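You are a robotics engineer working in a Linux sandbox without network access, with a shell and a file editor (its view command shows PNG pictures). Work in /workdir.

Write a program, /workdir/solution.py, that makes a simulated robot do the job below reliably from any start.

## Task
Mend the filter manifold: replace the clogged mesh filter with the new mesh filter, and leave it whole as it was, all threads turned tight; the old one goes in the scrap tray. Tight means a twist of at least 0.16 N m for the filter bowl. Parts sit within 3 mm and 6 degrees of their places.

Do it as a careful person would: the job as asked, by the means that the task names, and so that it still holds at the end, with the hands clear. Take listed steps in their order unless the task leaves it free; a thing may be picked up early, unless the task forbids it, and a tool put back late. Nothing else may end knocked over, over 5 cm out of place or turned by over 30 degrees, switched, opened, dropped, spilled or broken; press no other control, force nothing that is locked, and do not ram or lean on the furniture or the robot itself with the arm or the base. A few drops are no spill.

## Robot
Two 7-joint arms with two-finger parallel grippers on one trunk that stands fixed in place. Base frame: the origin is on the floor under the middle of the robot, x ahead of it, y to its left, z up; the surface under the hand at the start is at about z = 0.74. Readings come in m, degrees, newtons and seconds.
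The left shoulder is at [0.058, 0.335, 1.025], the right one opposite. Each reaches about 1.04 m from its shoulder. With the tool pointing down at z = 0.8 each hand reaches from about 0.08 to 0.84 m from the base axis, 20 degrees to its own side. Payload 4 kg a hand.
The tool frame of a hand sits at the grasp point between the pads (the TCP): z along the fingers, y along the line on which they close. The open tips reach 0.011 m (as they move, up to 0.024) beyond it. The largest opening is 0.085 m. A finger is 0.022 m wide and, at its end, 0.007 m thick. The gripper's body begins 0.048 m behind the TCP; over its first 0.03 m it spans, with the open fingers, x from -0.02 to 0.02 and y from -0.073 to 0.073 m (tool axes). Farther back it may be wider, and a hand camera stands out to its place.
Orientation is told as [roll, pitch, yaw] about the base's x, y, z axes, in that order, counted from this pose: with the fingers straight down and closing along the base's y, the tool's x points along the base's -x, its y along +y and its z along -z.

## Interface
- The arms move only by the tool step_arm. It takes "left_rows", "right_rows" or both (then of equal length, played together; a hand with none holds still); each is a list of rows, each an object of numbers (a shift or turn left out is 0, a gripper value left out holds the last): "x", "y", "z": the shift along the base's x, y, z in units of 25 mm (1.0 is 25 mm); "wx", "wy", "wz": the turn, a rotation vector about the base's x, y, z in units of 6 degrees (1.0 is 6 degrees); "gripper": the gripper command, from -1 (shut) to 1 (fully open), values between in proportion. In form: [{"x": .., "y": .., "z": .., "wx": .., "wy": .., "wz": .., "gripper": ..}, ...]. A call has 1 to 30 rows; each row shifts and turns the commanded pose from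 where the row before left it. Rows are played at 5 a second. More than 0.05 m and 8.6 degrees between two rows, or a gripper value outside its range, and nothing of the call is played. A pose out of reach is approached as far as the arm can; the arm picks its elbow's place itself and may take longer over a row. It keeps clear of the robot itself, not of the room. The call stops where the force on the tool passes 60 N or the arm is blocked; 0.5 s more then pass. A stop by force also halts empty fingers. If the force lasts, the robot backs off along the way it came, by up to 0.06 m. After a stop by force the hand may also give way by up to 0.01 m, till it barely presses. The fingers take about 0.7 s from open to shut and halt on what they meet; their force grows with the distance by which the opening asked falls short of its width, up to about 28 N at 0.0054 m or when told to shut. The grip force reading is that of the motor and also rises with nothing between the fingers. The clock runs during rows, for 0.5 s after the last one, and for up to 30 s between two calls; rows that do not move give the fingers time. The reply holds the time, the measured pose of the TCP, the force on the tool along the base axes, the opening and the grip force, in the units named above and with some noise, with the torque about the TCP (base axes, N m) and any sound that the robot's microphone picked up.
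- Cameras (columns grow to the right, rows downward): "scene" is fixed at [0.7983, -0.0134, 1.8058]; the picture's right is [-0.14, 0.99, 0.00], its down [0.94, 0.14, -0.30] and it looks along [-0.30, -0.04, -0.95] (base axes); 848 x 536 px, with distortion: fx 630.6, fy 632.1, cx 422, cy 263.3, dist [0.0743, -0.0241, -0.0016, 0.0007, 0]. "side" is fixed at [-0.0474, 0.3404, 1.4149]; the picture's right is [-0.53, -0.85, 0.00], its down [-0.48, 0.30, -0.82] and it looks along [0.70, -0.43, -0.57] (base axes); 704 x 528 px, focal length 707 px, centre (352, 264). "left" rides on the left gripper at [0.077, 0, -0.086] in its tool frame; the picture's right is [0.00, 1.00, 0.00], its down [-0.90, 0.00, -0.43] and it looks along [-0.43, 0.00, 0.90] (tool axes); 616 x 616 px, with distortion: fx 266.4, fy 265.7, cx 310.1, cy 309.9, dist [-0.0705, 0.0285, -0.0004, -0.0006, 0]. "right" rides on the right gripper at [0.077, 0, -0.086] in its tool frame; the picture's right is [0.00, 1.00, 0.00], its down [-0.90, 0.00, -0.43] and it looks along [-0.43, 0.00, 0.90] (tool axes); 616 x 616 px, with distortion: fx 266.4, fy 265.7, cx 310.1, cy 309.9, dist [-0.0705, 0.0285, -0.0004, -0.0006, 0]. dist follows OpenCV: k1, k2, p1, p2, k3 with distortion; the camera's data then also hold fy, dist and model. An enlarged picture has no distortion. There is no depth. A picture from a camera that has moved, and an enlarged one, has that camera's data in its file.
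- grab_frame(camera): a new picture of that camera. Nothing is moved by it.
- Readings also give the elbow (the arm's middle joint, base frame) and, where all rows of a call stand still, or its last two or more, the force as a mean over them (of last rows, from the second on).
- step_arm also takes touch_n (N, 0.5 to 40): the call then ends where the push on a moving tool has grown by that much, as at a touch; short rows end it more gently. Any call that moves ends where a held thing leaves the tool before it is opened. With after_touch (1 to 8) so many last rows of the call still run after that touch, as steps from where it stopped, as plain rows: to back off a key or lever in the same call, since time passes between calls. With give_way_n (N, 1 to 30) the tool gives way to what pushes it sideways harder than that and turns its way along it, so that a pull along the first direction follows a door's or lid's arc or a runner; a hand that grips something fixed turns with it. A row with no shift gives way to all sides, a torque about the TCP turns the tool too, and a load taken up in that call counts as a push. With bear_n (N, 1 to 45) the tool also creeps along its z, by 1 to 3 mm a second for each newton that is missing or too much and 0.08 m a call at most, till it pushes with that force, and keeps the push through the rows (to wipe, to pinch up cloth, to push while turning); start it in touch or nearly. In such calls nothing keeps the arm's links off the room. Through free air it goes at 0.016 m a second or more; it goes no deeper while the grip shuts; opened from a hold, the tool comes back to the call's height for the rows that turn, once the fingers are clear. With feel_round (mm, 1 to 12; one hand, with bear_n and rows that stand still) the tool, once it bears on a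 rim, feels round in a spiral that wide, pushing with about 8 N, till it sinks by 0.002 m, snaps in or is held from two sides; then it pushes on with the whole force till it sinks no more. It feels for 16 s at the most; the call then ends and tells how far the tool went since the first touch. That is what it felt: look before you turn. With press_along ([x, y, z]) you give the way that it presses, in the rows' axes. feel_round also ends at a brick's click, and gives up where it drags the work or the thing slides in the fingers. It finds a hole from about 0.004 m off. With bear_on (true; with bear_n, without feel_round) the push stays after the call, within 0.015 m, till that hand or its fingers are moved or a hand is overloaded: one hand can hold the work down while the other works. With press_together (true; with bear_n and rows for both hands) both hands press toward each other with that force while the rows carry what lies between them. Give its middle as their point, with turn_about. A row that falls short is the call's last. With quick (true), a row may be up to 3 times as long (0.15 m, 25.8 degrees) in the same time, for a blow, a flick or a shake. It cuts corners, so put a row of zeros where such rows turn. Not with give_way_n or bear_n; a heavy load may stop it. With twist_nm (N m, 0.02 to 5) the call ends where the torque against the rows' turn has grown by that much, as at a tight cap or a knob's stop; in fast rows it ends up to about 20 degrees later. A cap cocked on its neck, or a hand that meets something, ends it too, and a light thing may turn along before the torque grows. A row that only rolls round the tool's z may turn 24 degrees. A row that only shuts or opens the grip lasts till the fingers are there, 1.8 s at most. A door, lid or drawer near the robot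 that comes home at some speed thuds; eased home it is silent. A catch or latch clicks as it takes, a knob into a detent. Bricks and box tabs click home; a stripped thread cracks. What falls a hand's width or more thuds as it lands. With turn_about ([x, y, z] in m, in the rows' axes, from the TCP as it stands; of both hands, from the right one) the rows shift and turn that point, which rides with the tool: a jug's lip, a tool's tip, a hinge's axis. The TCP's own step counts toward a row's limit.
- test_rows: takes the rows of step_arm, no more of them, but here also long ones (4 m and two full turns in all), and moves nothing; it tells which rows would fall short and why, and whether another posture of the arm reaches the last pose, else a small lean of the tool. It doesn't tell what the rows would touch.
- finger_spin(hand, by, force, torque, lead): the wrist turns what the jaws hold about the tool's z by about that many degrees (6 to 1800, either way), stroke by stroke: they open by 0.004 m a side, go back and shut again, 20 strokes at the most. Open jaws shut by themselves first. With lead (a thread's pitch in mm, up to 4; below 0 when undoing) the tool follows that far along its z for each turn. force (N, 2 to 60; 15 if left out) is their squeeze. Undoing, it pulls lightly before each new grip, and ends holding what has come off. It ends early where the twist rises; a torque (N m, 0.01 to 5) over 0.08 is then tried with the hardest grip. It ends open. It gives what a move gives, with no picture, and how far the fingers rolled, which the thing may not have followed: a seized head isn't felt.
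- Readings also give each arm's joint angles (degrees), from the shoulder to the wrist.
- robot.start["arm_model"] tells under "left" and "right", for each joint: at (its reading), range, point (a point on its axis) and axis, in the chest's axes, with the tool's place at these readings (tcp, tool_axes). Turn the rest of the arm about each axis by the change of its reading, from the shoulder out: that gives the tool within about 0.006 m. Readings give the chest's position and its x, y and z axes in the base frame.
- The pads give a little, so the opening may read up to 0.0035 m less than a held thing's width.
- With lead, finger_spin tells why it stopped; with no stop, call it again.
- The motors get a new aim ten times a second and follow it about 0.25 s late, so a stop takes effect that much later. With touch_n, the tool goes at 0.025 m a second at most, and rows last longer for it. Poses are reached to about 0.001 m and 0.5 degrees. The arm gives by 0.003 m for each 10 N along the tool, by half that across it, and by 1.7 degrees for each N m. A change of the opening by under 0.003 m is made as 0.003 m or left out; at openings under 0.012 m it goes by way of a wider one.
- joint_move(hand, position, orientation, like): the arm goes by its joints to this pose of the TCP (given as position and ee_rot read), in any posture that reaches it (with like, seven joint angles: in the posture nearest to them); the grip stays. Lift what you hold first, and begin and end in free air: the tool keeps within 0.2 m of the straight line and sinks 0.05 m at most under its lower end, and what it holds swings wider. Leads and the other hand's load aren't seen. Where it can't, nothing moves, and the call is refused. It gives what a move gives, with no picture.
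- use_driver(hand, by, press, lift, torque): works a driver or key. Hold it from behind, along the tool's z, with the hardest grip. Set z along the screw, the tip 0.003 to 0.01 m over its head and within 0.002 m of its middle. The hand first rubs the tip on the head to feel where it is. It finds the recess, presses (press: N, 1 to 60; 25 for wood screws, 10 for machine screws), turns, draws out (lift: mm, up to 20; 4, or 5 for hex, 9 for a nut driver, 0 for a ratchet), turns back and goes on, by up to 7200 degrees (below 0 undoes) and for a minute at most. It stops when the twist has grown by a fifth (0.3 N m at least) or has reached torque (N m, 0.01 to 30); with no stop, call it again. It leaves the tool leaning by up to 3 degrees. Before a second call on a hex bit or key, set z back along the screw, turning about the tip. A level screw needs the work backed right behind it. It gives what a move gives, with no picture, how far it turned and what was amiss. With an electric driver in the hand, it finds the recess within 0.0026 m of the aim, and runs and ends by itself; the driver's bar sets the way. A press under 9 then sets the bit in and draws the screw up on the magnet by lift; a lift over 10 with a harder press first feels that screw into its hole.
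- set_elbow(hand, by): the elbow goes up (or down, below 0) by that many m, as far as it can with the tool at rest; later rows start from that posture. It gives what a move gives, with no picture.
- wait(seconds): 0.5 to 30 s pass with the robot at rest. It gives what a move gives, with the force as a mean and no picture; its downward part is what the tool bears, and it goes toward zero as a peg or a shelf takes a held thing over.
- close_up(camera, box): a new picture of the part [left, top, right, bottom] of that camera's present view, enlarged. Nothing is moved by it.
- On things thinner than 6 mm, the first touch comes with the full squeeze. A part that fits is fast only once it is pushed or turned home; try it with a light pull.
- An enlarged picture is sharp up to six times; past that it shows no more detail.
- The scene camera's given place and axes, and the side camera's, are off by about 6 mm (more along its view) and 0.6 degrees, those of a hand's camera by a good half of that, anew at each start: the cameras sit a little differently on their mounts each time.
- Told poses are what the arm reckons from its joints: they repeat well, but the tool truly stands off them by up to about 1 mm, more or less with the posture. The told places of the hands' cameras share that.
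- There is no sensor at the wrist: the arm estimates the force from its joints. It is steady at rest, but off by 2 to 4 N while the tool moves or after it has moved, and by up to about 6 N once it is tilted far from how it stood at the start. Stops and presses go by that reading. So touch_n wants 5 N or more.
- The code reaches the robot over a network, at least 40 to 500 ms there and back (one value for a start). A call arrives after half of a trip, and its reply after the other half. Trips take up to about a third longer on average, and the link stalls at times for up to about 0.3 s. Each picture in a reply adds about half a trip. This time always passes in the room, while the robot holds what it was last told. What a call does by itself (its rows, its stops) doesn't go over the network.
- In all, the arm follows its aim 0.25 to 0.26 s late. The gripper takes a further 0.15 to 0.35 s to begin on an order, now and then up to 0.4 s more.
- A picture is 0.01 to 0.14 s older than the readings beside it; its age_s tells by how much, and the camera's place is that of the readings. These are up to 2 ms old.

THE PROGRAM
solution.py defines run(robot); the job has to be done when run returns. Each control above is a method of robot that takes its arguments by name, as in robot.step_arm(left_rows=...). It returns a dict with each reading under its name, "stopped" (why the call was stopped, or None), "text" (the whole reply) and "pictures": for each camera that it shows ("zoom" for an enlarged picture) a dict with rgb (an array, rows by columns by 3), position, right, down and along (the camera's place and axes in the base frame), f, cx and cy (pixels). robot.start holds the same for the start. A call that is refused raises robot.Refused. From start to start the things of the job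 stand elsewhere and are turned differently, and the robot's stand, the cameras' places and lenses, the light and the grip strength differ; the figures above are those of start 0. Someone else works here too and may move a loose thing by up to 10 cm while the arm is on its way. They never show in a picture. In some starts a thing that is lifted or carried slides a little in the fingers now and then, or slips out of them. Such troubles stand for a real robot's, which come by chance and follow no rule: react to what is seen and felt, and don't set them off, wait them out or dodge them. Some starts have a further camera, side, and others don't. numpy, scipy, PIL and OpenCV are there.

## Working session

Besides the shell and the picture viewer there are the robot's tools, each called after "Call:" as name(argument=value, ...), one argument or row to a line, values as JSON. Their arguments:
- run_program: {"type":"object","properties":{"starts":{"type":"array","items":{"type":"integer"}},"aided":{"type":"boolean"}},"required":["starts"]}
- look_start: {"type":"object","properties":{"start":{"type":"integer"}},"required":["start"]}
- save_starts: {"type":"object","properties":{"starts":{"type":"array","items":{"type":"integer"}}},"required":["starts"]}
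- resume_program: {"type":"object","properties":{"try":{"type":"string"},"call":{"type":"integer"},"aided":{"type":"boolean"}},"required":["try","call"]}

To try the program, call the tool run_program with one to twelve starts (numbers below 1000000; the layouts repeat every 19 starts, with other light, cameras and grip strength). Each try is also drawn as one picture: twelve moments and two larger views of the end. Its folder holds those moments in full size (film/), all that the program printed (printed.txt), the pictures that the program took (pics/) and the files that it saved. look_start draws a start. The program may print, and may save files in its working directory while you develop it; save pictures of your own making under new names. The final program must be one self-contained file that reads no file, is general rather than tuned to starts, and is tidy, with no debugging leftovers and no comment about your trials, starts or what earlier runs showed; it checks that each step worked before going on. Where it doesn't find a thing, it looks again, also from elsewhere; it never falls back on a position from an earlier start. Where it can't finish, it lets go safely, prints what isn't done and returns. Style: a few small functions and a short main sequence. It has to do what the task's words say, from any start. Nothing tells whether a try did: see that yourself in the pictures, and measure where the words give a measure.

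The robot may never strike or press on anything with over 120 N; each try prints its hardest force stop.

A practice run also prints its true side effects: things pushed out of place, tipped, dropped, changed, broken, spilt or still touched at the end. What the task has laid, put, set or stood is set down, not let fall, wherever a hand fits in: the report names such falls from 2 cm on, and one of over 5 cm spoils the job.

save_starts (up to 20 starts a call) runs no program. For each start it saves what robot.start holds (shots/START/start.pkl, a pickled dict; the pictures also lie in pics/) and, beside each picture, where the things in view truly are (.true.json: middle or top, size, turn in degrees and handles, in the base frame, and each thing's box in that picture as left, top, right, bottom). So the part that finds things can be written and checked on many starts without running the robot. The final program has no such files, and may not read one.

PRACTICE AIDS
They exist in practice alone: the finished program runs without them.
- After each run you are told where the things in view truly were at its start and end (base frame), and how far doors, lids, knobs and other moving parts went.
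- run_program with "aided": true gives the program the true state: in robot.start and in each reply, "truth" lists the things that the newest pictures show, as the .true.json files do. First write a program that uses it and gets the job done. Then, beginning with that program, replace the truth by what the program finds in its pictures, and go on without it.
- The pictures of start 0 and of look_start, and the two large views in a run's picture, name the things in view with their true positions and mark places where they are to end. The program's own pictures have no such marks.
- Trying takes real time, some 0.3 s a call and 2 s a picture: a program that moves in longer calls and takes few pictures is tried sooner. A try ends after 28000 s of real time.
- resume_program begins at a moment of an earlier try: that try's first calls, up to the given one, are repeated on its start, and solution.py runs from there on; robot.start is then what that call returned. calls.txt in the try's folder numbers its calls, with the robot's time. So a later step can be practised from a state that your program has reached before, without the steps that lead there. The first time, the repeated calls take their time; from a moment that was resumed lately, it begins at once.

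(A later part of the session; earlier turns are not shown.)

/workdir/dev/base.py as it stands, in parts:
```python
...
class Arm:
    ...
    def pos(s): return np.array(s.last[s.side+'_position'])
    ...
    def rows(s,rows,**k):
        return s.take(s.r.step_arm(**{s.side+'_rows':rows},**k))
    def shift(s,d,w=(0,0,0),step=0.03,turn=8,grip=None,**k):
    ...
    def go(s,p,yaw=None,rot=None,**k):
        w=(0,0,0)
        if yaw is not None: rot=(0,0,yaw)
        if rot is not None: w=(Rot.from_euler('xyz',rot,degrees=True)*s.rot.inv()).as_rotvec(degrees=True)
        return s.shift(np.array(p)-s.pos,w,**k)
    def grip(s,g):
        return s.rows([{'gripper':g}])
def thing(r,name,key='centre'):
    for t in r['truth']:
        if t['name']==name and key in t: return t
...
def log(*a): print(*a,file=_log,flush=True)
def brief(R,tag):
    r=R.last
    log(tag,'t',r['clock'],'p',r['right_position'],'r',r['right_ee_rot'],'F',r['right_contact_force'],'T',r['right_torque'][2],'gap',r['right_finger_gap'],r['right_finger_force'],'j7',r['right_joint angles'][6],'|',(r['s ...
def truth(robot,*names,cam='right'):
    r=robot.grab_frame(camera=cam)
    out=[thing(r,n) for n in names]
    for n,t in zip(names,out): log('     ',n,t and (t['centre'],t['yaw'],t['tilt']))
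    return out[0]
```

```bash
cd /workdir; cat > dev/e3.py <<'E'
import json
S=np.array([0.06,-0.335,1.025])
def az(p): return np.degrees(np.arctan2(p[1]-S[1],p[0]-S[0]))
def tilt_for(ps,yaw=None):
    for t in range(0,45,3):
        ok=True
        for p in ps:
            y=np.radians(az(p)-25 if yaw is None else yaw); a=np.radians(t)
            z=np.array([np.sin(a)*np.cos(y),np.sin(a)*np.sin(y),-np.cos(a)])
            if np.linalg.norm(np.array(p)-0.3095*z-S)>0.722: ok=False
        if ok: return t
def G(w): return 2*w/0.085-1
SH=[]
def shot(robot,R,tag,p=None,half=70):
    r=robot.grab_frame(camera='right'); pic=r['pictures']['right']
    rec=dict(tag=tag,truth=r['truth'],pos=R.pos.tolist(),rot=R.last['right_ee_rot'],gap=R.last['right_finger_gap'],pic=pic)
    log('     ',tag,[(t['name'][:10],t['centre'],t['tilt']) for t in r['truth'] if 'filter' in t['name']])
    if p is not None:
        v=np.array(p)-pic['position']; z=v@pic['along']
        u=pic['cx']+pic['f']*(v@pic['right'])/z; w=pic['cy']+pic['f']*(v@pic['down'])/z
        u=np.clip(u,half,616-half);w=np.clip(w,half,616-half)
        rec['zoom']=robot.close_up(camera='right',box=[int(u-half),int(w-half),int(u+half),int(w+half)])['pictures']['zoom']
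    SH.append(rec); return r
def where(robot,R,name,tag,p=None,half=70):
    t=thing(shot(robot,R,tag,p,half),name)
    if t is None: t=thing(robot.grab_frame(camera='scene'),name)
    return np.array(t['centre']),t['tilt']
def goto(R,p,yaw,tilt,**k):
    R.go(p,rot=(0,-tilt,yaw),**k)
    if np.linalg.norm(R.pos-p)>0.0015 and not R.last['stopped']: R.go(p,rot=(0,-tilt,yaw))
def pick(robot,R,name,p,dz,yaw,tilt,w,up):
    for i in range(3):
        goto(R,np.r_[p[:2],p[2]+dz+up],yaw,tilt,step=.04,grip=G(w+0.03))
        q,tl=where(robot,R,name,'over '+name,p)
        moved=np.linalg.norm(q-p)>0.004; p=q
        if tl>20: raise RuntimeError('fallen '+name)
        if not moved: break
        log('MOVED',name,q)
    goto(R,p+[0,0,dz],yaw,tilt,step=.015); brief(R,'at '+name)
    shot(robot,R,'around '+name,p,100)
    R.grip(-1); brief(R,'grip')
    shot(robot,R,'gripped '+name,p,100)
    return p
def job(robot):
    R=Arm(robot,'right'); L=Arm(robot,'left')
    b=np.array(thing(robot.start,'filter bowl')['centre']); tray=np.array(thing(robot.start,'scrap tray','top')['top'])
    L.go([0.36,0.48,1.12],50,step=.045)
    goto(R,np.array([0.45,-0.1,1.1]),0,10,step=.045)
    n,_=where(robot,R,'new mesh filter','survey')
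    R.go([b[0]-.03,b[1],0.99],0,step=.045); shot(robot,R,'cal',b+[0,0,.05],50)
    R.shift([0,0,0],[0,0,-90],turn=23.9); shot(robot,R,'cal',b+[0,0,.05],50)
    R.shift([0.03,0,-0.05])
    R.shift([0,0,0],[0,0,-90],turn=23.9); shot(robot,R,'cal',b+[0,0,.05],70)
    R.shift([0,0,0],[0,0,-110],turn=23.9); shot(robot,R,'cal',b+[0,0,.05],70)
    R.shift(np.r_[b[:2],0.864]-R.pos,step=0.02,grip=0.5); brief(R,'down')
    shot(robot,R,'around bowl')
    roll=lambda a:[{'wz':a/13/6}]*13
    for i in range(7):
        R.rows([{'gripper':-1}]+roll(300)); brief(R,'undo')
        if i>=4:
            z=R.pos[2]; R.shift([0,0,0.012],step=.003,touch_n=12); brief(R,'pull')
            shot(robot,R,'pull')
            if not R.last['stopped']: break
            R.shift([0,0,z-R.pos[2]])
        R.rows([{'gripper':.5},{'z':0.0017/.025}]+roll(-300))
    R.shift([0,0,0.972-R.pos[2]],step=.008); brief(R,'lifted')
    shot(robot,R,'bowl lifted')
    c=[b[:2]+0.17*np.array([np.cos(a),np.sin(a)]) for a in np.radians(np.arange(150,281,10))]
    c=[x for x in c if np.linalg.norm(x-n[:2])>0.13 and np.linalg.norm(x-tray[:2])>0.17]
    pb=c[0]; ps=c[-1]
    R.go(np.r_[pb,0.972],az(pb)-25,step=.03); brief(R,'carried')
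    q,_=where(robot,R,'filter bowl','bowl carried')
    R.shift([0,0,0.803-q[2]],step=.02); R.shift([0,0,-0.02],step=.002,touch_n=6); brief(R,'set')
    R.grip(.6); R.shift([0,0,0.10]); shot(robot,R,'bowl set')
    # spring
    R.shift([0,0,0.95-R.pos[2]])
    y=az(b)-25
    pick(robot,R,'filter spring',np.r_[b[:2],0.874],0.0165,y,0,0.022,0.05)
    R.shift([0,0,0.04],step=.008); brief(R,'up')
    R.go(np.r_[ps,0.93],az(ps)-25,step=.03)
    q,_=where(robot,R,'filter spring','spring carried',R.pos,100)
    R.shift([0,0,0.76-q[2]],step=.02); R.shift([0,0,-0.02],step=.002,touch_n=6); brief(R,'set')
    R.grip(G(.045)); R.shift([0,0,0.06]); shot(robot,R,'spring set',np.r_[ps,.75])
    R.shift([0,0,0.93-R.pos[2]])
    # old
    t=tilt_for([np.r_[b[:2],.965],np.r_[tray[:2],.87]]); log('tilt',t)
    pick(robot,R,'clogged mesh filter',np.r_[b[:2],0.826],0.032,y,t,0.026,0.06)
    for i in range(3):
        R.shift([0,0,0.004],step=.002); brief(R,'up')
    R.shift([0,0,0.965-R.pos[2]],step=.008); brief(R,'up')
    shot(robot,R,'old lifted',np.r_[b[:2],.9],100)
    m=(b[:2]+tray[:2])/2-[0.04,0]
    goto(R,np.r_[m,.94],y,t,step=.03); goto(R,np.r_[tray[:2],.87],az(tray)-25,t,step=.03); brief(R,'over tray')
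    q,_=where(robot,R,'clogged mesh filter','old carried')
    R.shift([0,0,0.791-q[2]],step=.02); R.shift([0,0,-0.02],step=.002,touch_n=6); brief(R,'set')
    R.grip(G(.05)); R.shift([0,0,0.06]); shot(robot,R,'old set')
    goto(R,np.r_[m,.94],y,t,step=.03)
    goto(R,np.r_[b[:2],.93],y,t,step=.03); shot(robot,R,'stem',np.r_[b[:2],.84],80)
    # new
    n,_=where(robot,R,'new mesh filter','look')
    t=tilt_for([np.r_[b[:2],.965],np.r_[n[:2],.9]]); log('tilt',t)
    goto(R,np.r_[n[:2],.92],az(n)-25,t,step=.03)
    n=pick(robot,R,'new mesh filter',n,0.032,az(n)-25,t,0.026,0.07)
    R.shift([0,0,0.09],step=.015)
    goto(R,np.r_[(n[:2]+b[:2])/2,.965],y,t,step=.03)
    goto(R,np.r_[b[:2],.965],y,t,step=.03)
    q,tl=where(robot,R,'new mesh filter','new over stem',np.r_[b[:2],.92],110)
    R.shift(np.r_[b[:2]-q[:2],0]); 
    R.shift([0,0,0.820-q[2]],step=.004,touch_n=10); brief(R,'insert')
    shot(robot,R,'inserted')
    R.grip(G(.05)); R.shift([0,0,0.06]); shot(robot,R,'new set',np.r_[b[:2],.85])
    # spring back
    q,_=where(robot,R,'filter spring','look')
    R.go(np.r_[q[:2],0.92],az(ps)-25,step=.03)
    pick(robot,R,'filter spring',q,0.0165,az(ps)-25,0,0.022,0.06)
    R.shift([0,0,0.92-R.pos[2]],step=.02)
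    goto(R,np.r_[b[:2],.92],y,0,step=.03)
    q,tl=where(robot,R,'filter spring','spring over stem',np.r_[b[:2],.895],100)
    R.shift(np.r_[b[:2]-q[:2],0]); 
    R.shift([0,0,0.871-q[2]],step=.002,touch_n=6); brief(R,'insert')
    R.grip(G(.05)); R.shift([0,0,0.05]); shot(robot,R,'spring back',np.r_[b[:2],.87])
    # bowl
    q,_=where(robot,R,'filter bowl','look')
    pick(robot,R,'filter bowl',q,0.023,az(pb)-25,0,0.04,0.09)
    R.shift([0,0,0.972-R.pos[2]],step=.02)
    goto(R,np.r_[b[:2],.972],az(b)-20,0,step=.03)
    q,tl=where(robot,R,'filter bowl','bowl over stem')
    R.shift(np.r_[b[:2]-q[:2],0]); 
    R.shift([0,0,0.845-q[2]],step=.004,touch_n=8); brief(R,'insert')
    shot(robot,R,'bowl on')
    for i in range(7):
        R.rows([{'gripper':-1}]+roll(-290)); brief(R,'do')
        truth(robot,'filter bowl')
        R.rows([{'gripper':.5},{'z':-0.0016/.025*(i<5)}]+(roll(290) if i<6 else []))
    R.shift([0,0,0.08]); shot(robot,R,'end')
def run(robot):
    import pickle,traceback
    try: job(robot)
    except Exception: log(traceback.format_exc()); print('failed')
    pickle.dump(SH,open('shots.pkl','wb'))
E
cat dev/base.py dev/e3.py > solution.py
```

```text
(no output)
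```

Call:
run_program(
  starts=[0,2,3,5,6,8,12,15],
  aided=true,
)

```text
start 0: the program ran to its end; ended at 286 s after 170 calls; force stops 0; side effects: none; picture: runs/007_start0/film.png
truly, at the start (base frame, m): new mesh filter middle [0.644, -0.089, 0.778], turned 151.0 degrees; filter bowl middle [0.575, -0.035, 0.841], turned -90.0 degrees; scrap tray top [0.595, 0.195, 0.743], turned -90.0 degrees; scrap tray middle [0.595, 0.195, 0.755], turned -90.0 degrees
truly, at the end (base frame, m): new mesh filter middle [0.575, -0.035, 0.826], turned 171.0 degrees; filter spring middle [0.575, -0.035, 0.874], turned -101.0 degrees; filter bowl middle [0.42, 0.056, 0.793], turned -23.0 degrees; clogged mesh filter middle [0.596, 0.195, 0.782], turned -76.0 degrees; scrap tray top [0.595, 0.195, 0.743], turned -90.0 degrees; leaflet middle [0.911, -0.145, 0.873], turned -74.0 degrees; scrap tray middle [0.595, 0.195, 0.755], turned -90.0 degrees

start 2: the program ran to its end; ended at 294 s after 171 calls; force stops 0; side effects: none; picture: runs/007_start2/film.png
truly, at the start (base frame, m): new mesh filter middle [0.387, -0.109, 0.778], turned -125.0 degrees; filter bowl middle [0.525, -0.035, 0.841], turned -90.0 degrees; scrap tray top [0.545, 0.195, 0.743], turned -90.0 degrees; scrap tray middle [0.545, 0.195, 0.755], turned -90.0 degrees
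truly, at the end (base frame, m): new mesh filter middle [0.524, -0.035, 0.826], turned -125.0 degrees; filter spring middle [0.528, -0.033, 0.874], turned -88.0 degrees; filter bowl middle [0.711, -0.221, 0.764], turned 33.0 degrees; clogged mesh filter middle [0.544, 0.197, 0.782], turned -76.0 degrees; scrap tray top [0.545, 0.195, 0.743], turned -90.0 degrees; leaflet middle [0.834, -0.025, 0.873], turned -71.0 degrees; scrap tray middle [0.545, 0.195, 0.755], turned -90.0 degrees

start 3: the program ran to its end; ended at 288 s after 172 calls; force stops 0; side effects: none; picture: runs/007_start3/film.png
truly, at the start (base frame, m): new mesh filter middle [0.703, 0.096, 0.778], turned 17.0 degrees; filter bowl middle [0.675, -0.035, 0.841], turned -90.0 degrees; scrap tray top [0.695, 0.195, 0.743], turned -90.0 degrees
truly, at the end (base frame, m): new mesh filter middle [0.675, -0.035, 0.826], turned 14.0 degrees; filter bowl middle [0.675, -0.035, 0.841], turned -39.0 degrees; clogged mesh filter middle [0.693, 0.195, 0.782], turned -76.0 degrees; scrap tray top [0.695, 0.195, 0.743], turned -90.0 degrees; leaflet middle [0.923, 0.077, 0.873], turned -99.0 degrees; scrap tray middle [0.695, 0.195, 0.755], turned -90.0 degrees

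start 5: the program ran to its end; ended at 314 s after 174 calls; force stops 0; side effects: none; picture: runs/007_start5/film.png
truly, at the start (base frame, m): new mesh filter middle [0.683, -0.271, 0.778], turned -27.0 degrees; filter bowl middle [0.625, -0.035, 0.841], turned -90.0 degrees; scrap tray top [0.645, 0.195, 0.743], turned -90.0 degrees; scrap tray middle [0.645, 0.195, 0.755], turned -90.0 degrees
truly, at the end (base frame, m): new mesh filter middle [0.625, -0.035, 0.826], turned -12.0 degrees; filter bowl middle [0.625, -0.035, 0.841], turned -37.0 degrees; clogged mesh filter middle [0.646, 0.196, 0.782], turned -76.0 degrees; scrap tray top [0.645, 0.195, 0.743], turned -90.0 degrees; scrap tray middle [0.645, 0.195, 0.755], turned -90.0 degrees; leaflet middle [0.936, 0.04, 0.873], turned -95.0 degrees

start 6: the program ran to its end; ended at 289 s after 170 calls; force stops 0; side effects: none; picture: runs/007_start6/film.png
truly, at the start (base frame, m): new mesh filter middle [0.812, -0.29, 0.778], turned 50.0 degrees; filter bowl middle [0.625, -0.035, 0.841], turned -90.0 degrees; scrap tray top [0.645, 0.195, 0.743], turned -90.0 degrees; scrap tray middle [0.645, 0.195, 0.755], turned -90.0 degrees
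truly, at the end (base frame, m): new mesh filter middle [0.625, -0.034, 0.826], turned 78.0 degrees; filter bowl middle [0.625, -0.035, 0.841], turned -38.0 degrees; clogged mesh filter middle [0.645, 0.194, 0.782], turned -76.0 degrees; scrap tray top [0.645, 0.195, 0.743], turned -90.0 degrees; scrap tray middle [0.645, 0.195, 0.755], turned -90.0 degrees; leaflet middle [0.929, 0.092, 0.873], turned -93.0 degrees

start 8: the program ran to its end; ended at 315 s after 170 calls; force stops 0; side effects: none; picture: runs/007_start8/film.png
truly, at the start (base frame, m): new mesh filter middle [0.634, -0.174, 0.778], turned 2.0 degrees; filter bowl middle [0.575, 0.015, 0.841], turned -90.0 degrees; scrap tray top [0.595, 0.245, 0.743], turned -90.0 degrees; scrap tray middle [0.595, 0.245, 0.755], turned -90.0 degrees
truly, at the end (base frame, m): new mesh filter middle [0.675, -0.205, 0.753], turned 54.0 degrees; filter bowl middle [0.575, 0.015, 0.841], turned -32.0 degrees; clogged mesh filter middle [0.595, 0.245, 0.782], turned -77.0 degrees; scrap tray top [0.595, 0.245, 0.743], turned -90.0 degrees; leaflet middle [0.822, 0.133, 0.873], turned -90.0 degrees; scrap tray middle [0.595, 0.245, 0.755], turned -90.0 degrees

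start 12: the program ran to its end; ended at 198 s after 116 calls; force stops 0; side effects: none; picture: runs/007_start12/film.png
truly, at the start (base frame, m): new mesh filter middle [0.693, -0.14, 0.778], turned 12.0 degrees; filter bowl middle [0.575, 0.065, 0.841], turned -90.0 degrees; scrap tray top [0.595, 0.295, 0.743], turned -90.0 degrees; scrap tray middle [0.595, 0.295, 0.755], turned -90.0 degrees
truly, at the end (base frame, m): new mesh filter middle [0.575, 0.064, 0.826], turned 32.0 degrees; filter spring middle [0.559, -0.095, 0.75], turned -111.0 degrees; filter bowl middle [0.429, 0.151, 0.793], turned -17.0 degrees; clogged mesh filter middle [0.595, 0.295, 0.782], turned -79.0 degrees; scrap tray top [0.595, 0.295, 0.743], turned -90.0 degrees; leaflet middle [0.895, -0.033, 0.873], turned -94.0 degrees; scrap tray middle [0.595, 0.295, 0.755], turned -90.0 degrees
failed

start 15: the program ran to its end; ended at 274 s after 170 calls; force stops 0; side effects: none; picture: runs/007_start15/film.png
truly, at the start (base frame, m): new mesh filter middle [0.387, -0.07, 0.778], turned -49.0 degrees; filter bowl middle [0.525, -0.035, 0.841], turned -90.0 degrees; scrap tray top [0.545, 0.195, 0.743], turned -90.0 degrees; scrap tray middle [0.545, 0.195, 0.755], turned -90.0 degrees
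truly, at the end (base frame, m): new mesh filter middle [0.525, -0.034, 0.826], turned -55.0 degrees; filter bowl middle [0.525, -0.035, 0.841], turned -32.0 degrees; clogged mesh filter middle [0.545, 0.195, 0.782], turned -76.0 degrees; scrap tray top [0.545, 0.195, 0.743], turned -90.0 degrees; scrap tray middle [0.545, 0.195, 0.755], turned -90.0 degrees; leaflet middle [0.853, -0.007, 0.873], turned -77.0 degrees
```

```bash
cd /workdir; cat > dev/sh.sh <<'E'
#!/bin/bash
sed -E "s/'(new mesh f|clogged me|filter spr|filter bow)', /\1 /g; s/new mesh f/new/g; s/clogged me/old/g; s/filter spr(ing)?/spr/g; s/filter bowl?/bowl/g; s/, / /g; s/0\./\./g; s/; the commanded pose is now the measured one//; s/ \(right hand\)//; s/ j7 [-0-9.]+//; s/^ +/  /" "$@"
E
chmod +x dev/sh.sh; dev/sh.sh runs/007_start8/log.txt | cut -c1-200
```

```text
  survey [(new [.634 -.174 .778] 0) (bowl [.575 .015 .841] 0)]
  cal [(new [.634 -.174 .778] 0) (bowl [.575 .015 .841] 0)]
  cal [(new [.634 -.174 .778] 0) (bowl [.575 .015 .841] 0)]
  cal [(new [.634 -.174 .778] 0) (bowl [.575 .015 .841] 0)]
  cal [(new [.634 -.174 .778] 0) (bowl [.575 .015 .841] 0)]
down t 2.9 p [.5754 .0143 .8637] r [.1 -.1 69.7] F [1.6 .7 -.1] T .02 gap .0644 .0 |  
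  around bowl [(new [.634 -.174 .778] 0) (bowl [.575 .015 .841] 0)]
undo t 27.3 p [.5746 .0153 .8665] r [.4 .0 1.3] F [-2.7 1.9 2.7] T .06 gap .0435 27.9 |  
undo t 4.7 p [.5742 .0152 .8684] r [.3 .0 1.6] F [-6.0 .8 4.6] T .09 gap .0435 3.5 |  
undo t 53.4 p [.5742 .0152 .8696] r [.2 .0 1.3] F [-5.7 .6 1.8] T .08 gap .0435 3.6 |  
undo t 65.7 p [.5743 .0153 .872] r [.3 -.2 1.2] F [-4.1 -2.8 3.8] T .02 gap .0435 3.4 |  
undo t 78.7 p [.5747 .0149 .8735] r [.4 .0 1.0] F [-3.5 -.1 3.4] T -.08 gap .0435 3.3 |  
pull t 8.2 p [.5759 .0142 .8825] r [.2 -.4 1.1] F [1.1 .3 -3.5] T .01 gap .0435 3.8 |  
  pull [(new [.634 -.174 .778] 0) (bowl [.576 .014 .858] 0)]
lifted t 83.8 p [.5752 .0143 .9729] r [.2 -.3 1.1] F [1.6 .1 -3.0] T .08 gap .0435 31.0 |  
  bowl lifted [(new [.634 -.174 .778] 0) (bowl [.576 .014 .944] 0) (old [.575 .015 .826] 0)]
carried t 86.2 p [.4279 .0995 .9719] r [.1 .3 24.7] F [1.8 -.6 -3.2] T .11 gap .0435 3.4 |  
  bowl carried [(new [.634 -.174 .778] 0) (spr [.575 .015 .874] 0) (bowl [.428 .1 .943] 1) (old [.575 .015 .826] 0)]
set t 91.1 p [.4276 .1002 .8225] r [.1 .3 24.7] F [.5 .8 -2.5] T -.01 gap .0435 31.1 | stopped in row 7: the force on the tool changed by as much as was asked; the commanded pose now lies on the row's
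  bowl set [(new [.634 -.174 .778] 0) (bowl [.428 .1 .793] 0) (old [.575 .015 .826] 0)]
  over spr [(new [.634 -.174 .778] 0) (spr [.575 .015 .874] 0) (bowl [.428 .1 .793] 0) (old [.575 .015 .826] 0)]
at spr t 10.1 p [.5743 .0157 .8902] r [.1 -.2 9.2] F [.8 .0 -.4] T .07 gap .052 .0 |  
  around spr [(new [.634 -.174 .778] 0) (spr [.575 .015 .874] 0) (bowl [.428 .1 .793] 0) (old [.575 .015 .826] 0)]
grip t 103.0 p [.5744 .0157 .8904] r [.2 -.2 9.2] F [.7 -.1 -.5] T .07 gap .0216 3.6 |  
  gripped spr [(new [.634 -.174 .778] 0) (spr [.575 .015 .874] 1) (bowl [.428 .1 .793] 0) (old [.575 .015 .826] 0)]
up t 105.6 p [.5741 .0159 .9305] r [.2 -.2 9.3] F [-.4 -.3 -1.1] T .02 gap .0216 3.9 |  
  spring carried [(new [.634 -.174 .778] 0) (spr [.491 -.132 .913] 1) (bowl [.428 .1 .793] 0) (old [.575 .015 .826] 0)]
set t 114.7 p [.4911 -.1321 .7663] r [-.4 .0 .1] F [.7 .2 .5] T .08 gap .0216 3.5 | stopped in row 8: the force on the tool changed by as much as was asked; the commanded pose now lies on the row's li
  spring set [(new [.634 -.174 .778] 0) (spr [.491 -.133 .75] 0) (bowl [.428 .1 .793] 0) (old [.575 .015 .826] 0)]
tilt 18
  over oldsh filter [(new [.634 -.174 .778] 0) (spr [.491 -.133 .75] 0) (bowl [.428 .1 .793] 0) (old [.575 .015 .826] 0)]
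at oldsh filter t 125.7 p [.5752 .0141 .8569] r [.3 -18.1 9.2] F [1.1 -.5 -.5] T .15 gap .0564 .1 |  
  around oldsh filter [(new [.634 -.174 .778] 0) (spr [.491 -.133 .75] 0) (bowl [.428 .1 .793] 0) (old [.575 .015 .826] 0)]
grip t 128.7 p [.5747 .0142 .8578] r [.4 -18.0 9.2] F [-.3 -.3 .1] T .16 gap .026 3.6 |  
  gripped oldsh filter [(new [.634 -.174 .778] 0) (spr [.491 -.133 .75] 0) (bowl [.428 .1 .793] 0) (old [.575 .014 .826] 0)]
up t 13.7 p [.5751 .0146 .8616] r [.4 -18.0 9.2] F [.7 1.6 -1.2] T .02 gap .026 3.8 |  
up t 132.7 p [.5757 .0151 .8646] r [.3 -18.0 9.1] F [.5 -.5 -.5] T .09 gap .026 3.6 |  
up t 133.9 p [.575 .0154 .87] r [.3 -18.1 9.2] F [2.0 -1.0 -1.4] T .11 gap .026 3.9 |  
up t 137.1 p [.5751 .0158 .964] r [.3 -18.1 9.2] F [.4 -1.7 .1] T .18 gap .026 31.1 |  
  old lifted [(new [.634 -.174 .778] 0) (spr [.491 -.133 .75] 0) (bowl [.428 .1 .793] 0) (old [.575 .015 .933] 0)]
over tray t 142.7 p [.5944 .2457 .8686] r [.2 -18.1 22.5] F [1.2 -.3 -1.0] T .08 gap .026 3.4 |  
  old carried [(new [.634 -.174 .778] 0) (bowl [.428 .1 .793] 0) (old [.594 .245 .838] 0)]
set t 146.8 p [.5942 .2449 .8136] r [.3 -18.1 22.5] F [-.1 -.5 1.0] T .06 gap .026 31.2 | stopped in row 8: the force on the tool changed by as much as was asked; the commanded pose now lies on the ro
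  old set [(new [.634 -.174 .778] 0) (bowl [.428 .1 .793] 0) (old [.595 .245 .782] 0)]
  stem [(new [.634 -.174 .778] 0) (spr [.491 -.133 .75] 0) (bowl [.428 .1 .793] 0) (old [.595 .245 .782] 0)]
  look [(new [.634 -.174 .778] 0) (spr [.491 -.133 .75] 0) (bowl [.428 .1 .793] 0) (old [.595 .245 .782] 0)]
tilt 0
  over newilter [(new [.634 -.174 .778] 0) (spr [.491 -.133 .75] 0) (bowl [.428 .1 .793] 0)]
at newilter t 163.3 p [.634 -.1734 .8097] r [-.2 .0 -9.3] F [.1 -.8 .7] T .02 gap .0559 .1 |  
  around newilter [(new [.634 -.174 .778] 0) (spr [.491 -.133 .75] 0) (bowl [.428 .1 .793] 0)]
grip t 165.8 p [.6343 -.1732 .8102] r [-.1 .0 -9.3] F [.2 -.8 1.2] T .02 gap .0257 3.4 |  
  gripped newilter [(new [.634 -.174 .778] 0) (spr [.491 -.133 .75] 0) (bowl [.428 .1 .793] 0)]
  new over stem [(new [.675 -.205 .753] 90) (spr [.491 -.133 .75] 0) (bowl [.428 .1 .793] 0) (old [.595 .245 .782] 0)]
insert t 177.3 p [.4788 .219 .9754] r [.5 -.3 9.2] F [.1 -1.3 -.7] T .11 gap .0 24.8 |  
  inserted [(new [.675 -.205 .753] 90) (spr [.491 -.133 .75] 0) (bowl [.428 .1 .793] 0) (old [.595 .245 .782] 0)]
  new set [(new [.675 -.205 .753] 90) (spr [.491 -.133 .75] 0) (bowl [.428 .1 .793] 0) (old [.595 .245 .782] 0)]
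  look [(new [.675 -.205 .753] 90) (spr [.491 -.133 .75] 0) (bowl [.428 .1 .793] 0) (old [.595 .245 .782] 0)]
  over spr [(new [.675 -.205 .753] 90) (spr [.491 -.133 .75] 0) (bowl [.428 .1 .793] 0)]
at spr t 189.2 p [.4914 -.1336 .7665] r [.0 .1 .2] F [.6 .0 -.4] T -.08 gap .0529 .0 |  
  around spr [(new [.675 -.205 .753] 90) (spr [.491 -.133 .75] 0) (bowl [.428 .1 .793] 0)]
grip t 191.6 p [.4915 -.1336 .767] r [.1 .0 .1] F [.7 -.1 -.2] T -.09 gap .0216 3.5 |  
  gripped spr [(new [.675 -.205 .753] 90) (spr [.491 -.134 .75] 0) (bowl [.428 .1 .793] 0)]
  spring over stem [(new [.675 -.205 .753] 90) (spr [.576 .015 .903] 1) (bowl [.428 .1 .793] 0) (old [.595 .245 .782] 0)]
insert t 203.1 p [.5745 .0154 .8882] r [.1 -.2 9.6] F [2.2 -.7 .7] T -.02 gap .0216 3.9 |  
  spring back [(new [.675 -.205 .753] 90) (spr [.574 .015 .871] 2) (bowl [.428 .1 .793] 0) (old [.595 .245 .782] 0)]
  look [(new [.675 -.205 .753] 90) (spr [.574 .015 .871] 2) (bowl [.428 .1 .793] 0) (old [.595 .245 .782] 0)]
  over bowl [(new [.675 -.205 .753] 90) (spr [.574 .015 .871] 2) (bowl [.428 .1 .793] 0) (old [.595 .245 .782] 0)]
at bowl t 212.0 p [.4271 .1002 .8157] r [.0 .1 24.6] F [1.9 -.6 1.3] T .04 gap .0704 .1 |  
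  around bowl [(new [.675 -.205 .753] 90) (bowl [.428 .1 .793] 0) (old [.595 .245 .782] 0)]
grip t 214.9 p [.4272 .1002 .816] r [.1 .0 24.6] F [1.5 -.8 .7] T .05 gap .0435 3.4 |  
  gripped bowl [(new [.675 -.205 .753] 90) (bowl [.428 .1 .793] 0)]
  bowl over stem [(new [.675 -.205 .753] 90) (bowl [.577 .014 .945] 1) (old [.595 .245 .782] 0)]
insert t 227.5 p [.5741 .0154 .8757] r [-.1 .1 14.3] F [1.7 -1.5 4.3] T -.07 gap .0435 3.4 |  
  bowl on [(new [.675 -.205 .753] 90) (bowl [.575 .015 .849] 0) (old [.595 .245 .782] 0)]
do t 233.2 p [.5744 .0152 .8736] r [.0 .0 84.0] F [3.0 -1.5 1.1] T .15 gap .0435 3.6 |  
  bowl ([.575 .015 .848] 39.0 0)
do t 245.9 p [.5743 .0146 .8684] r [.0 .2 83.9] F [.7 -4.1 -.1] T .07 gap .0449 3.6 |  
  bowl ([.575 .015 .846] 108.0 0)
do t 259.2 p [.5747 .0149 .8668] r [.0 .4 83.9] F [5.0 -3.1 -.3] T .08 gap .0449 3.4 |  
  bowl ([.575 .015 .844] 178.0 0)
do t 272.6 p [.5744 .0144 .8655] r [-.1 .1 83.9] F [2.5 -4.0 .7] T .13 gap .044 29.8 |  
  bowl ([.575 .015 .843] -113.0 0)
do t 285.2 p [.5745 .0162 .8643] r [-.3 .2 84.4] F [3.2 -1.8 -.7] T .28 gap .0449 3.8 |  
  bowl ([.575 .015 .841] -32.0 0)
do t 298.0 p [.5746 .0182 .8654] r [-.2 -.3 84.6] F [5.0 3.8 -.1] T .27 gap .0449 31.1 |  
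  bowl ([.575 .015 .841] -32.0 0)
do t 311.3 p [.5744 .0162 .8647] r [-.4 .1 84.8] F [2.1 .2 .9] T .25 gap .0449 3.9 |  
  bowl ([.575 .015 .841] -32.0 0)
  end [(new [.675 -.205 .753] 90) (bowl [.575 .015 .841] 0) (old [.595 .245 .782] 0)]
```

```bash
cd /workdir; cat > dev/sh.sh <<'E'
#!/bin/bash
sed -E "s/'(new mesh f|clogged me|filter spr|filter bow)', /\1 /g; s/new mesh f(ilter)?/new/g; s/clogged me(sh filter)?/old/g; s/filter spr(ing)?/spr/g; s/filter bowl?/bowl/g; s/, / /g; s/([^0-9])0\./\1./g; s/; the commanded pose.*//; s/ \(right hand\)//; s/ j7 [-0-9.]+//; s/^ +/  /; s/the force on the tool changed by as much as was asked/TOUCH/" "$@"
E
for s in 0 2 12; do echo == $s; dev/sh.sh runs/007_start$s/log.txt | sed -n '/new over stem/,$p' | grep -v -e '^do' -e '  bowl (' -e around| sed -E 's/\(old [^)]*\)//' | cut -c1-170; done; for s in 0 2 3 5 6 8 12 15; do echo $s; grep -h MOVED runs/007_start$s/log.txt; done
```

```text
== 0
  new over stem [(new [.575 -.035 .934] 0) (spr [.575 -.206 .75] 0) (bowl [.427 .05 .793] 0) ]
insert t 150.8 p [.5756 -.0349 .8583] r [-.2 .1 5.4] F [1.2 1.3 2.6] T .31 gap .0255 27.3 | stopped in row 29: TOUCH
  inserted [(new [.575 -.035 .826] 0) (spr [.575 -.206 .75] 0) (bowl [.427 .05 .793] 0) ]
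  new set [(new [.575 -.035 .826] 0) (spr [.575 -.206 .75] 0) (bowl [.427 .05 .793] 0) ]
  look [(new [.575 -.035 .826] 0) (spr [.575 -.206 .75] 0) (bowl [.427 .05 .793] 0) ]
  over spr [(new [.575 -.035 .826] 0) (spr [.575 -.206 .75] 0) (bowl [.427 .05 .793] 0)]
at spr t 158.8 p [.5748 -.2065 .767] r [.0 .2 -10.8] F [-.3 .8 1.0] T .36 gap .0528 .1 |  
grip t 161.0 p [.575 -.2066 .767] r [.0 .1 -10.8] F [-.5 .4 1.3] T .32 gap .0213 28.2 |  
  gripped spr [(new [.575 -.035 .826] 0) (spr [.575 -.207 .75] 0) (bowl [.427 .05 .793] 0)]
  spring over stem [(new [.575 -.035 .826] 0) (spr [.576 -.035 .903] 0) (bowl [.427 .05 .793] 0) ]
insert t 170.7 p [.5746 -.0347 .8908] r [-.1 .0 5.1] F [-2.3 .8 5.4] T .42 gap .0213 27.8 |  
  spring back [(new [.575 -.035 .826] 0) (spr [.575 -.035 .874] 0) (bowl [.427 .05 .793] 0) ]
  look [(new [.575 -.035 .826] 0) (spr [.575 -.035 .874] 0) (bowl [.427 .05 .793] 0) ]
  over bowl [(new [.575 -.035 .826] 0) (spr [.575 -.035 .874] 0) (bowl [.427 .05 .793] 0) ]
at bowl t 177.9 p [.4265 .0498 .8156] r [.0 .1 21.4] F [-.4 .7 1.9] T .17 gap .0703 .1 |  
grip t 180.2 p [.4269 .0496 .8162] r [.1 .1 21.4] F [-.3 .6 .9] T .14 gap .0437 27.8 |  
  gripped bowl [(new [.575 -.035 .826] 0) (bowl [.427 .05 .793] 0) ]
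  bowl over stem [(new [.575 -.035 .826] 0) (spr [.575 -.035 .874] 0) (bowl [.42 .056 .793] 0) ]
insert t 191.7 p [.7149 -.1198 .9829] r [-.1 -.6 10.3] F [.4 .9 -.3] T .04 gap .0 22.3 |  
  bowl on [(new [.575 -.035 .826] 0) (spr [.575 -.035 .874] 0) (bowl [.42 .056 .793] 0) ]
  end [(new [.575 -.035 .826] 0) (spr [.575 -.035 .874] 0) (bowl [.42 .056 .793] 0) ]
== 2
  new over stem [(new [.524 -.036 .932] 0) (spr [.555 -.202 .75] 0) (bowl [.378 .05 .793] 0) ]
insert t 164.1 p [.5262 -.0349 .8582] r [-.1 -.2 8.0] F [.2 -1.3 1.8] T .07 gap .0255 42.9 | stopped in row 29: TOUCH
  inserted [(new [.525 -.035 .826] 0) (spr [.555 -.202 .75] 0) (bowl [.378 .05 .793] 0) ]
  new set [(new [.525 -.035 .826] 0) (spr [.555 -.202 .75] 0) (bowl [.378 .05 .793] 0) ]
  look [(new [.525 -.035 .826] 0) (spr [.555 -.202 .75] 0) (bowl [.378 .05 .793] 0) ]
  over spr [(new [.525 -.035 .826] 0) (spr [.555 -.202 .75] 0) (bowl [.378 .05 .793] 0)]
at spr t 175.0 p [.5548 -.2021 .7663] r [.2 .3 -10.3] F [1.7 -.8 .5] T .04 gap .0504 .1 |  
grip t 177.8 p [.5551 -.2023 .7667] r [.2 .3 -10.3] F [1.7 -.7 .7] T .04 gap .0216 42.5 |  
  gripped spr [(new [.525 -.035 .826] 0) (spr [.555 -.202 .75] 0) (bowl [.378 .05 .793] 0)]
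  spring over stem [(new [.525 -.035 .826] 0) (spr [.525 -.035 .903] 0) (bowl [.378 .05 .793] 0) ]
insert t 189.2 p [.5248 -.0351 .8908] r [-.1 .2 7.9] F [1.3 -1.3 .7] T .1 gap .0216 42.6 | stopped in row 17: TOUCH
  spring back [(new [.525 -.035 .826] 0) (spr [.525 -.035 .874] 0) (bowl [.378 .05 .793] 0) ]
  look [(new [.525 -.035 .826] 0) (spr [.525 -.035 .874] 0) (bowl [.378 .05 .793] 0) ]
  over bowl [(new [.525 -.035 .826] 0) (spr [.525 -.035 .874] 0) (bowl [.378 .05 .793] 0) ]
at bowl t 197.5 p [.3778 .0507 .8163] r [.1 -.1 25.3] F [1.3 -1.8 -.6] T .19 gap .0704 .0 |  
grip t 200.3 p [.378 .0506 .8164] r [.5 .1 25.3] F [.5 -2.2 -.8] T .01 gap .0436 42.3 |  
  gripped bowl [(new [.525 -.035 .826] 0) (bowl [.378 .051 .793] 0)]
  bowl over stem [(new [.524 -.035 .826] 0) (bowl [.517 -.037 .937] 24) ]
insert t 209.6 p [.5331 -.0326 .9411] r [-.1 .0 12.9] F [-.5 -1.6 -2.6] T .09 gap .0436 42.6 | stopped in row 11: TOUCH
  bowl on [(new [.524 -.035 .826] 0) (bowl [.519 -.036 .912] 52) ]
  end [(new [.524 -.035 .826] 0) (spr [.528 -.033 .874] 0) (bowl [.711 -.221 .764] 91) ]
== 12
  new over stem [(new [.576 .065 .933] 0) (spr [.559 -.095 .75] 180) (bowl [.429 .151 .793] 0) ]
insert t 187.1 p [.5748 .0646 .8586] r [.0 -.2 12.6] F [.4 -.8 8.3] T -.01 gap .026 34.9 |  
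  inserted [(new [.575 .065 .826] 0) (spr [.559 -.095 .75] 180) (bowl [.429 .151 .793] 0) ]
  new set [(new [.575 .064 .826] 0) (spr [.559 -.095 .75] 180) (bowl [.429 .151 .793] 0) ]
  look [(new [.575 .064 .826] 0) (spr [.559 -.095 .75] 180) (bowl [.429 .151 .793] 0) ]
  over spr [(new [.575 .064 .826] 0) (spr [.559 -.095 .75] 180) (bowl [.429 .151 .793] 0)]
Traceback (most recent call last):
  File "solution.py" line 187 in run
  try: job(robot)
  ~~~^^^^^^^
  File "solution.py" line 164 in job
  pick(robot,R,'spr',q,.0165,az(ps)-25,0,.022,.06)
  ~~~~^^^^^^^^^^^^^^^^^^^^^^^^^^^^^^^^^^^^^^^^^^^^^^^^^^^^^^^^^
  File "solution.py" line 85 in pick
  if tl>20: raise RuntimeError('fallen '+name)
  ^^^^^^^^^^^^^^^^^^^^^^^^^^^^^^^^^^
RuntimeError: fallen spr

0
2
3
5
6
8
12
15
```

```bash
cd /workdir; cat > dev/slips.py <<'E'
import pickle,sys,numpy as np
from scipy.spatial.transform import Rotation as Rot
for d in sys.argv[1:]:
    SH=pickle.load(open(d+'/shots.pkl','rb')); print('==',d)
    out=[]
    for s in SH:
        tag=s['tag']
        name={'bowl':'filter bowl','pull':'filter bowl','spring':'filter spring','old':'clogged mesh filter','clogged':'clogged mesh filter','new':'new mesh filter'}
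        if not any(k in tag for k in('gripped','lifted','carried','over stem','pull')): continue
        n=[v for k,v in name.items() if k in tag][0]
        t=[t for t in s['truth'] if t['name']==n]
        if not t: out.append(f'{tag}: none'); continue
        t=t[0]; o=(np.array(t['centre'])-s['pos'])*1000
        o=Rot.from_euler('z',-s['rot'][2],degrees=True).apply(o)
        out.append(f"{tag.replace('filter ','').replace('mesh filter','').replace('mesh ','')}:{np.round(o).astype(int).tolist()},{t['tilt']}".replace(', ',' '))
    print(' | '.join(out))
E
python3 dev/slips.py runs/007_*; dev/sh.sh runs/007_start12/log.txt | sed -n '/gripped spr/,/spring set/p' | head -6| cut -c1-200; grep -h -E "sound|heard|left the" runs/007*/log.txt | cut -c1-400
```

```text
== runs/007_start0
pull:[0 0 -23],1 | bowl lifted:[0 0 -24],1 | bowl carried:[0 0 -24],0 | gripped spring:[0 0 -16],0 | spring carried:[1 -1 -16],1 | gripped clogged :[0 -1 -32],0 | old lifted:[0 0 -31],0 | old carried:[0 0 -32],0 | gripped new :[0 0 -32],0 | new over stem:[0 0 -32],0 | gripped spring:[0 0 -17],0 | spring over stem:[1 0 -16],0 | gripped bowl:[0 0 -23],0 | bowl over stem:[-136 117 -179],0
== runs/007_start12
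pull:[1 1 -23],1 | bowl lifted:[1 0 -24],1 | bowl carried:[0 0 -24],0 | gripped spring:[0 0 -18],0 | spring carried:[13 8 -180],180 | gripped clogged :[0 0 -32],0 | old lifted:[-1 0 -32],0 | old carried:[0 0 -32],0 | gripped new :[1 0 -32],0 | new over stem:[1 0 -32],0
== runs/007_start15
pull:[0 0 -23],0 | bowl lifted:[0 0 -23],0 | bowl carried:[0 0 -24],0 | gripped spring:[0 -1 -16],0 | spring carried:[0 -1 -16],1 | gripped clogged :[-1 -1 -33],0 | old lifted:[0 0 -33],0 | old carried:[-1 1 -33],0 | gripped new :[0 0 -33],0 | new over stem:[-1 0 -32],0 | gripped filter spring: none | spring over stem:[0 0 -16],0 | gripped bowl:[0 -1 -23],0 | bowl over stem:[-1 0 -22],0
== runs/007_start2
pull:[0 0 -23],0 | bowl lifted:[0 0 -23],0 | bowl carried:[0 -1 -23],0 | gripped spring:[0 0 -17],0 | spring carried:[1 0 -17],1 | gripped clogged :[1 0 -32],0 | old lifted:[1 0 -32],0 | old carried:[1 0 -32],0 | gripped new :[-1 1 -32],0 | new over stem:[-1 -1 -32],0 | gripped spring:[0 0 -17],0 | spring over stem:[0 0 -17],0 | gripped bowl:[0 0 -23],0 | bowl over stem:[-8 0 -34],24
== runs/007_start3
pull:[0 0 -23],0 | bowl lifted:[-1 0 -24],0 | bowl carried:[0 1 -23],1 | gripped spring:[0 0 -16],0 | spring carried:[0 0 -17],0 | gripped clogged :[0 0 -32],0 | old lifted:[-1 0 -32],0 | old carried:[-1 0 -32],0 | gripped new :[0 1 -32],0 | new over stem:[1 1 -32],0 | gripped spring:[1 1 -17],0 | spring over stem:[1 1 -16],0 | gripped bowl:[0 1 -23],0 | bowl over stem:[0 0 -23],0
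== runs/007_start5
pull:[0 1 -24],0 | bowl lifted:[-1 0 -28],0 | bowl carried:[0 1 -28],0 | gripped spring:[0 1 -16],0 | spring carried:[1 0 -16],1 | gripped clogged :[1 0 -32],0 | old lifted:[1 0 -32],0 | old carried:[2 0 -32],0 | gripped new :[1 1 -32],0 | new over stem:[0 2 -32],0 | gripped spring:[0 0 -17],0 | spring over stem:[1 1 -17],0 | gripped bowl:[0 0 -23],0 | bowl over stem:[0 0 -24],0
== runs/007_start6
pull:[1 0 -23],0 | bowl lifted:[1 -1 -24],1 | bowl carried:[1 -1 -24],0 | gripped spring:[0 -1 -17],0 | spring carried:[1 -1 -17],1 | gripped clogged :[0 -1 -32],0 | old lifted:[0 0 -32],0 | old carried:[0 -1 -32],0 | gripped new :[0 -1 -32],0 | new over stem:[-2 0 -29],0 | gripped spring:[0 0 -16],1 | spring over stem:[-1 -1 -16],0 | gripped bowl:[0 0 -23],0 | bowl over stem:[0 -1 -23],0
== runs/007_start8
pull:[0 0 -24],0 | bowl lifted:[1 0 -29],0 | bowl carried:[0 0 -29],1 | gripped spring:[0 -1 -16],1 | spring carried:[1 0 -17],1 | gripped clogged :[0 0 -32],0 | old lifted:[0 -1 -31],0 | old carried:[-1 0 -31],0 | gripped new :[0 -1 -32],0 | new over stem:[64 -233 -212],90 | gripped spring:[-1 0 -17],0 | spring over stem:[1 -1 -16],1 | gripped bowl:[1 -1 -23],0 | bowl over stem:[1 -2 -27],1
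  gripped spr [(new [.693 -.14 .778] 0) (spr [.575 .065 .874] 0) (bowl [.429 .151 .793] 0) (old [.575 .065 .826] 0)]
up t 109.6 p [.5745 .0652 .9313] r [-.2 -.2 12.8] F [.6 -1.7 -.5] T -.01 gap .0212 35.0 |  
  spring carried [(new [.693 -.14 .778] 0) (spr [.559 -.095 .75] 180) (bowl [.429 .151 .793] 0) (old [.575 .065 .826] 0)]
set t 116.9 p [.546 -.1025 .9197] r [.0 -.1 .6] F [1.8 -1.2 .6] T -.1 gap .0 28.2 |  
  spring set [(new [.693 -.14 .778] 0) (spr [.559 -.095 .75] 180) (bowl [.429 .151 .793] 0) (old [.575 .065 .826] 0)]
```

```bash
cd /workdir; cat > dev/mt.py <<'E'
import pickle,sys,numpy as np,cv2
def montage(ims,cols,w,out='/workdir/v/t.png',labels=None):
    t=[]
    for i,im in enumerate(ims):
        if im.ndim==2: im=np.repeat((np.clip(im,0,1)*255).astype(np.uint8)[...,None],3,2)
        s=w/max(im.shape[:2]); im=cv2.resize(im[:,:,::-1],None,fx=s,fy=s,interpolation=cv2.INTER_AREA if s<1 else cv2.INTER_CUBIC)
        c=np.zeros((w,w,3),np.uint8); c[:im.shape[0],:im.shape[1]]=im[:w,:w]
        if labels: cv2.putText(c,str(labels[i]),(3,14),0,0.45,(0,255,255),1)
        t.append(c)
    t+=[t[0]*0]*(-len(t)%cols)
    cv2.imwrite(out,np.vstack([np.hstack(t[i:i+cols]) for i in range(0,len(t),cols)]))
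E
cat > /tmp/a.py <<'E'
import sys; sys.path.insert(0,'/workdir/dev')
from mt import *
SH=pickle.load(open('runs/007_start3/shots.pkl','rb'))
print([(i,s['tag']) for i,s in enumerate(SH)])
ims=[];L=[]
for i,s in enumerate(SH):
    if 'zoom' in s and s['tag'] not in('cal',) and 'around' not in s['tag']: ims.append(s['zoom']['rgb']);L.append(s['tag'])
for i,s in enumerate(SH):
    if s['tag'] in('bowl over stem','survey'): ims.append(s['pic']['rgb']);L.append(s['tag'])
montage(ims,5,380,labels=L)
E
python3 /tmp/a.py
```

```text
[(0, 'survey'), (1, 'cal'), (2, 'cal'), (3, 'cal'), (4, 'cal'), (5, 'around bowl'), (6, 'pull'), (7, 'bowl lifted'), (8, 'bowl carried'), (9, 'bowl set'), (10, 'over filter spring'), (11, 'around filter spring'), (12, 'gripped filter spring'), (13, 'spring carried'), (14, 'spring set'), (15, 'over clogged mesh filter'), (16, 'around clogged mesh filter'), (17, 'gripped clogged mesh filter'), (18, 'old lifted'), (19, 'old carried'), (20, 'old set'), (21, 'stem'), (22, 'look'), (23, 'over new mesh filter'), (24, 'around new mesh filter'), (25, 'gripped new mesh filter'), (26, 'new over stem'), (27, 'inserted'), (28, 'new set'), (29, 'look'), (30, 'over filter spring'), (31, 'around filter spring'), (32, 'gripped filter spring'), (33, 'spring over stem'), (34, 'spring back'), (35, 'look'), (36, 'over filter bowl'), (37, 'around filter bowl'), (38, 'gripped filter bowl'), (39, 'bowl over stem'), (40, 'bowl on'), (41, 'end')]
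```

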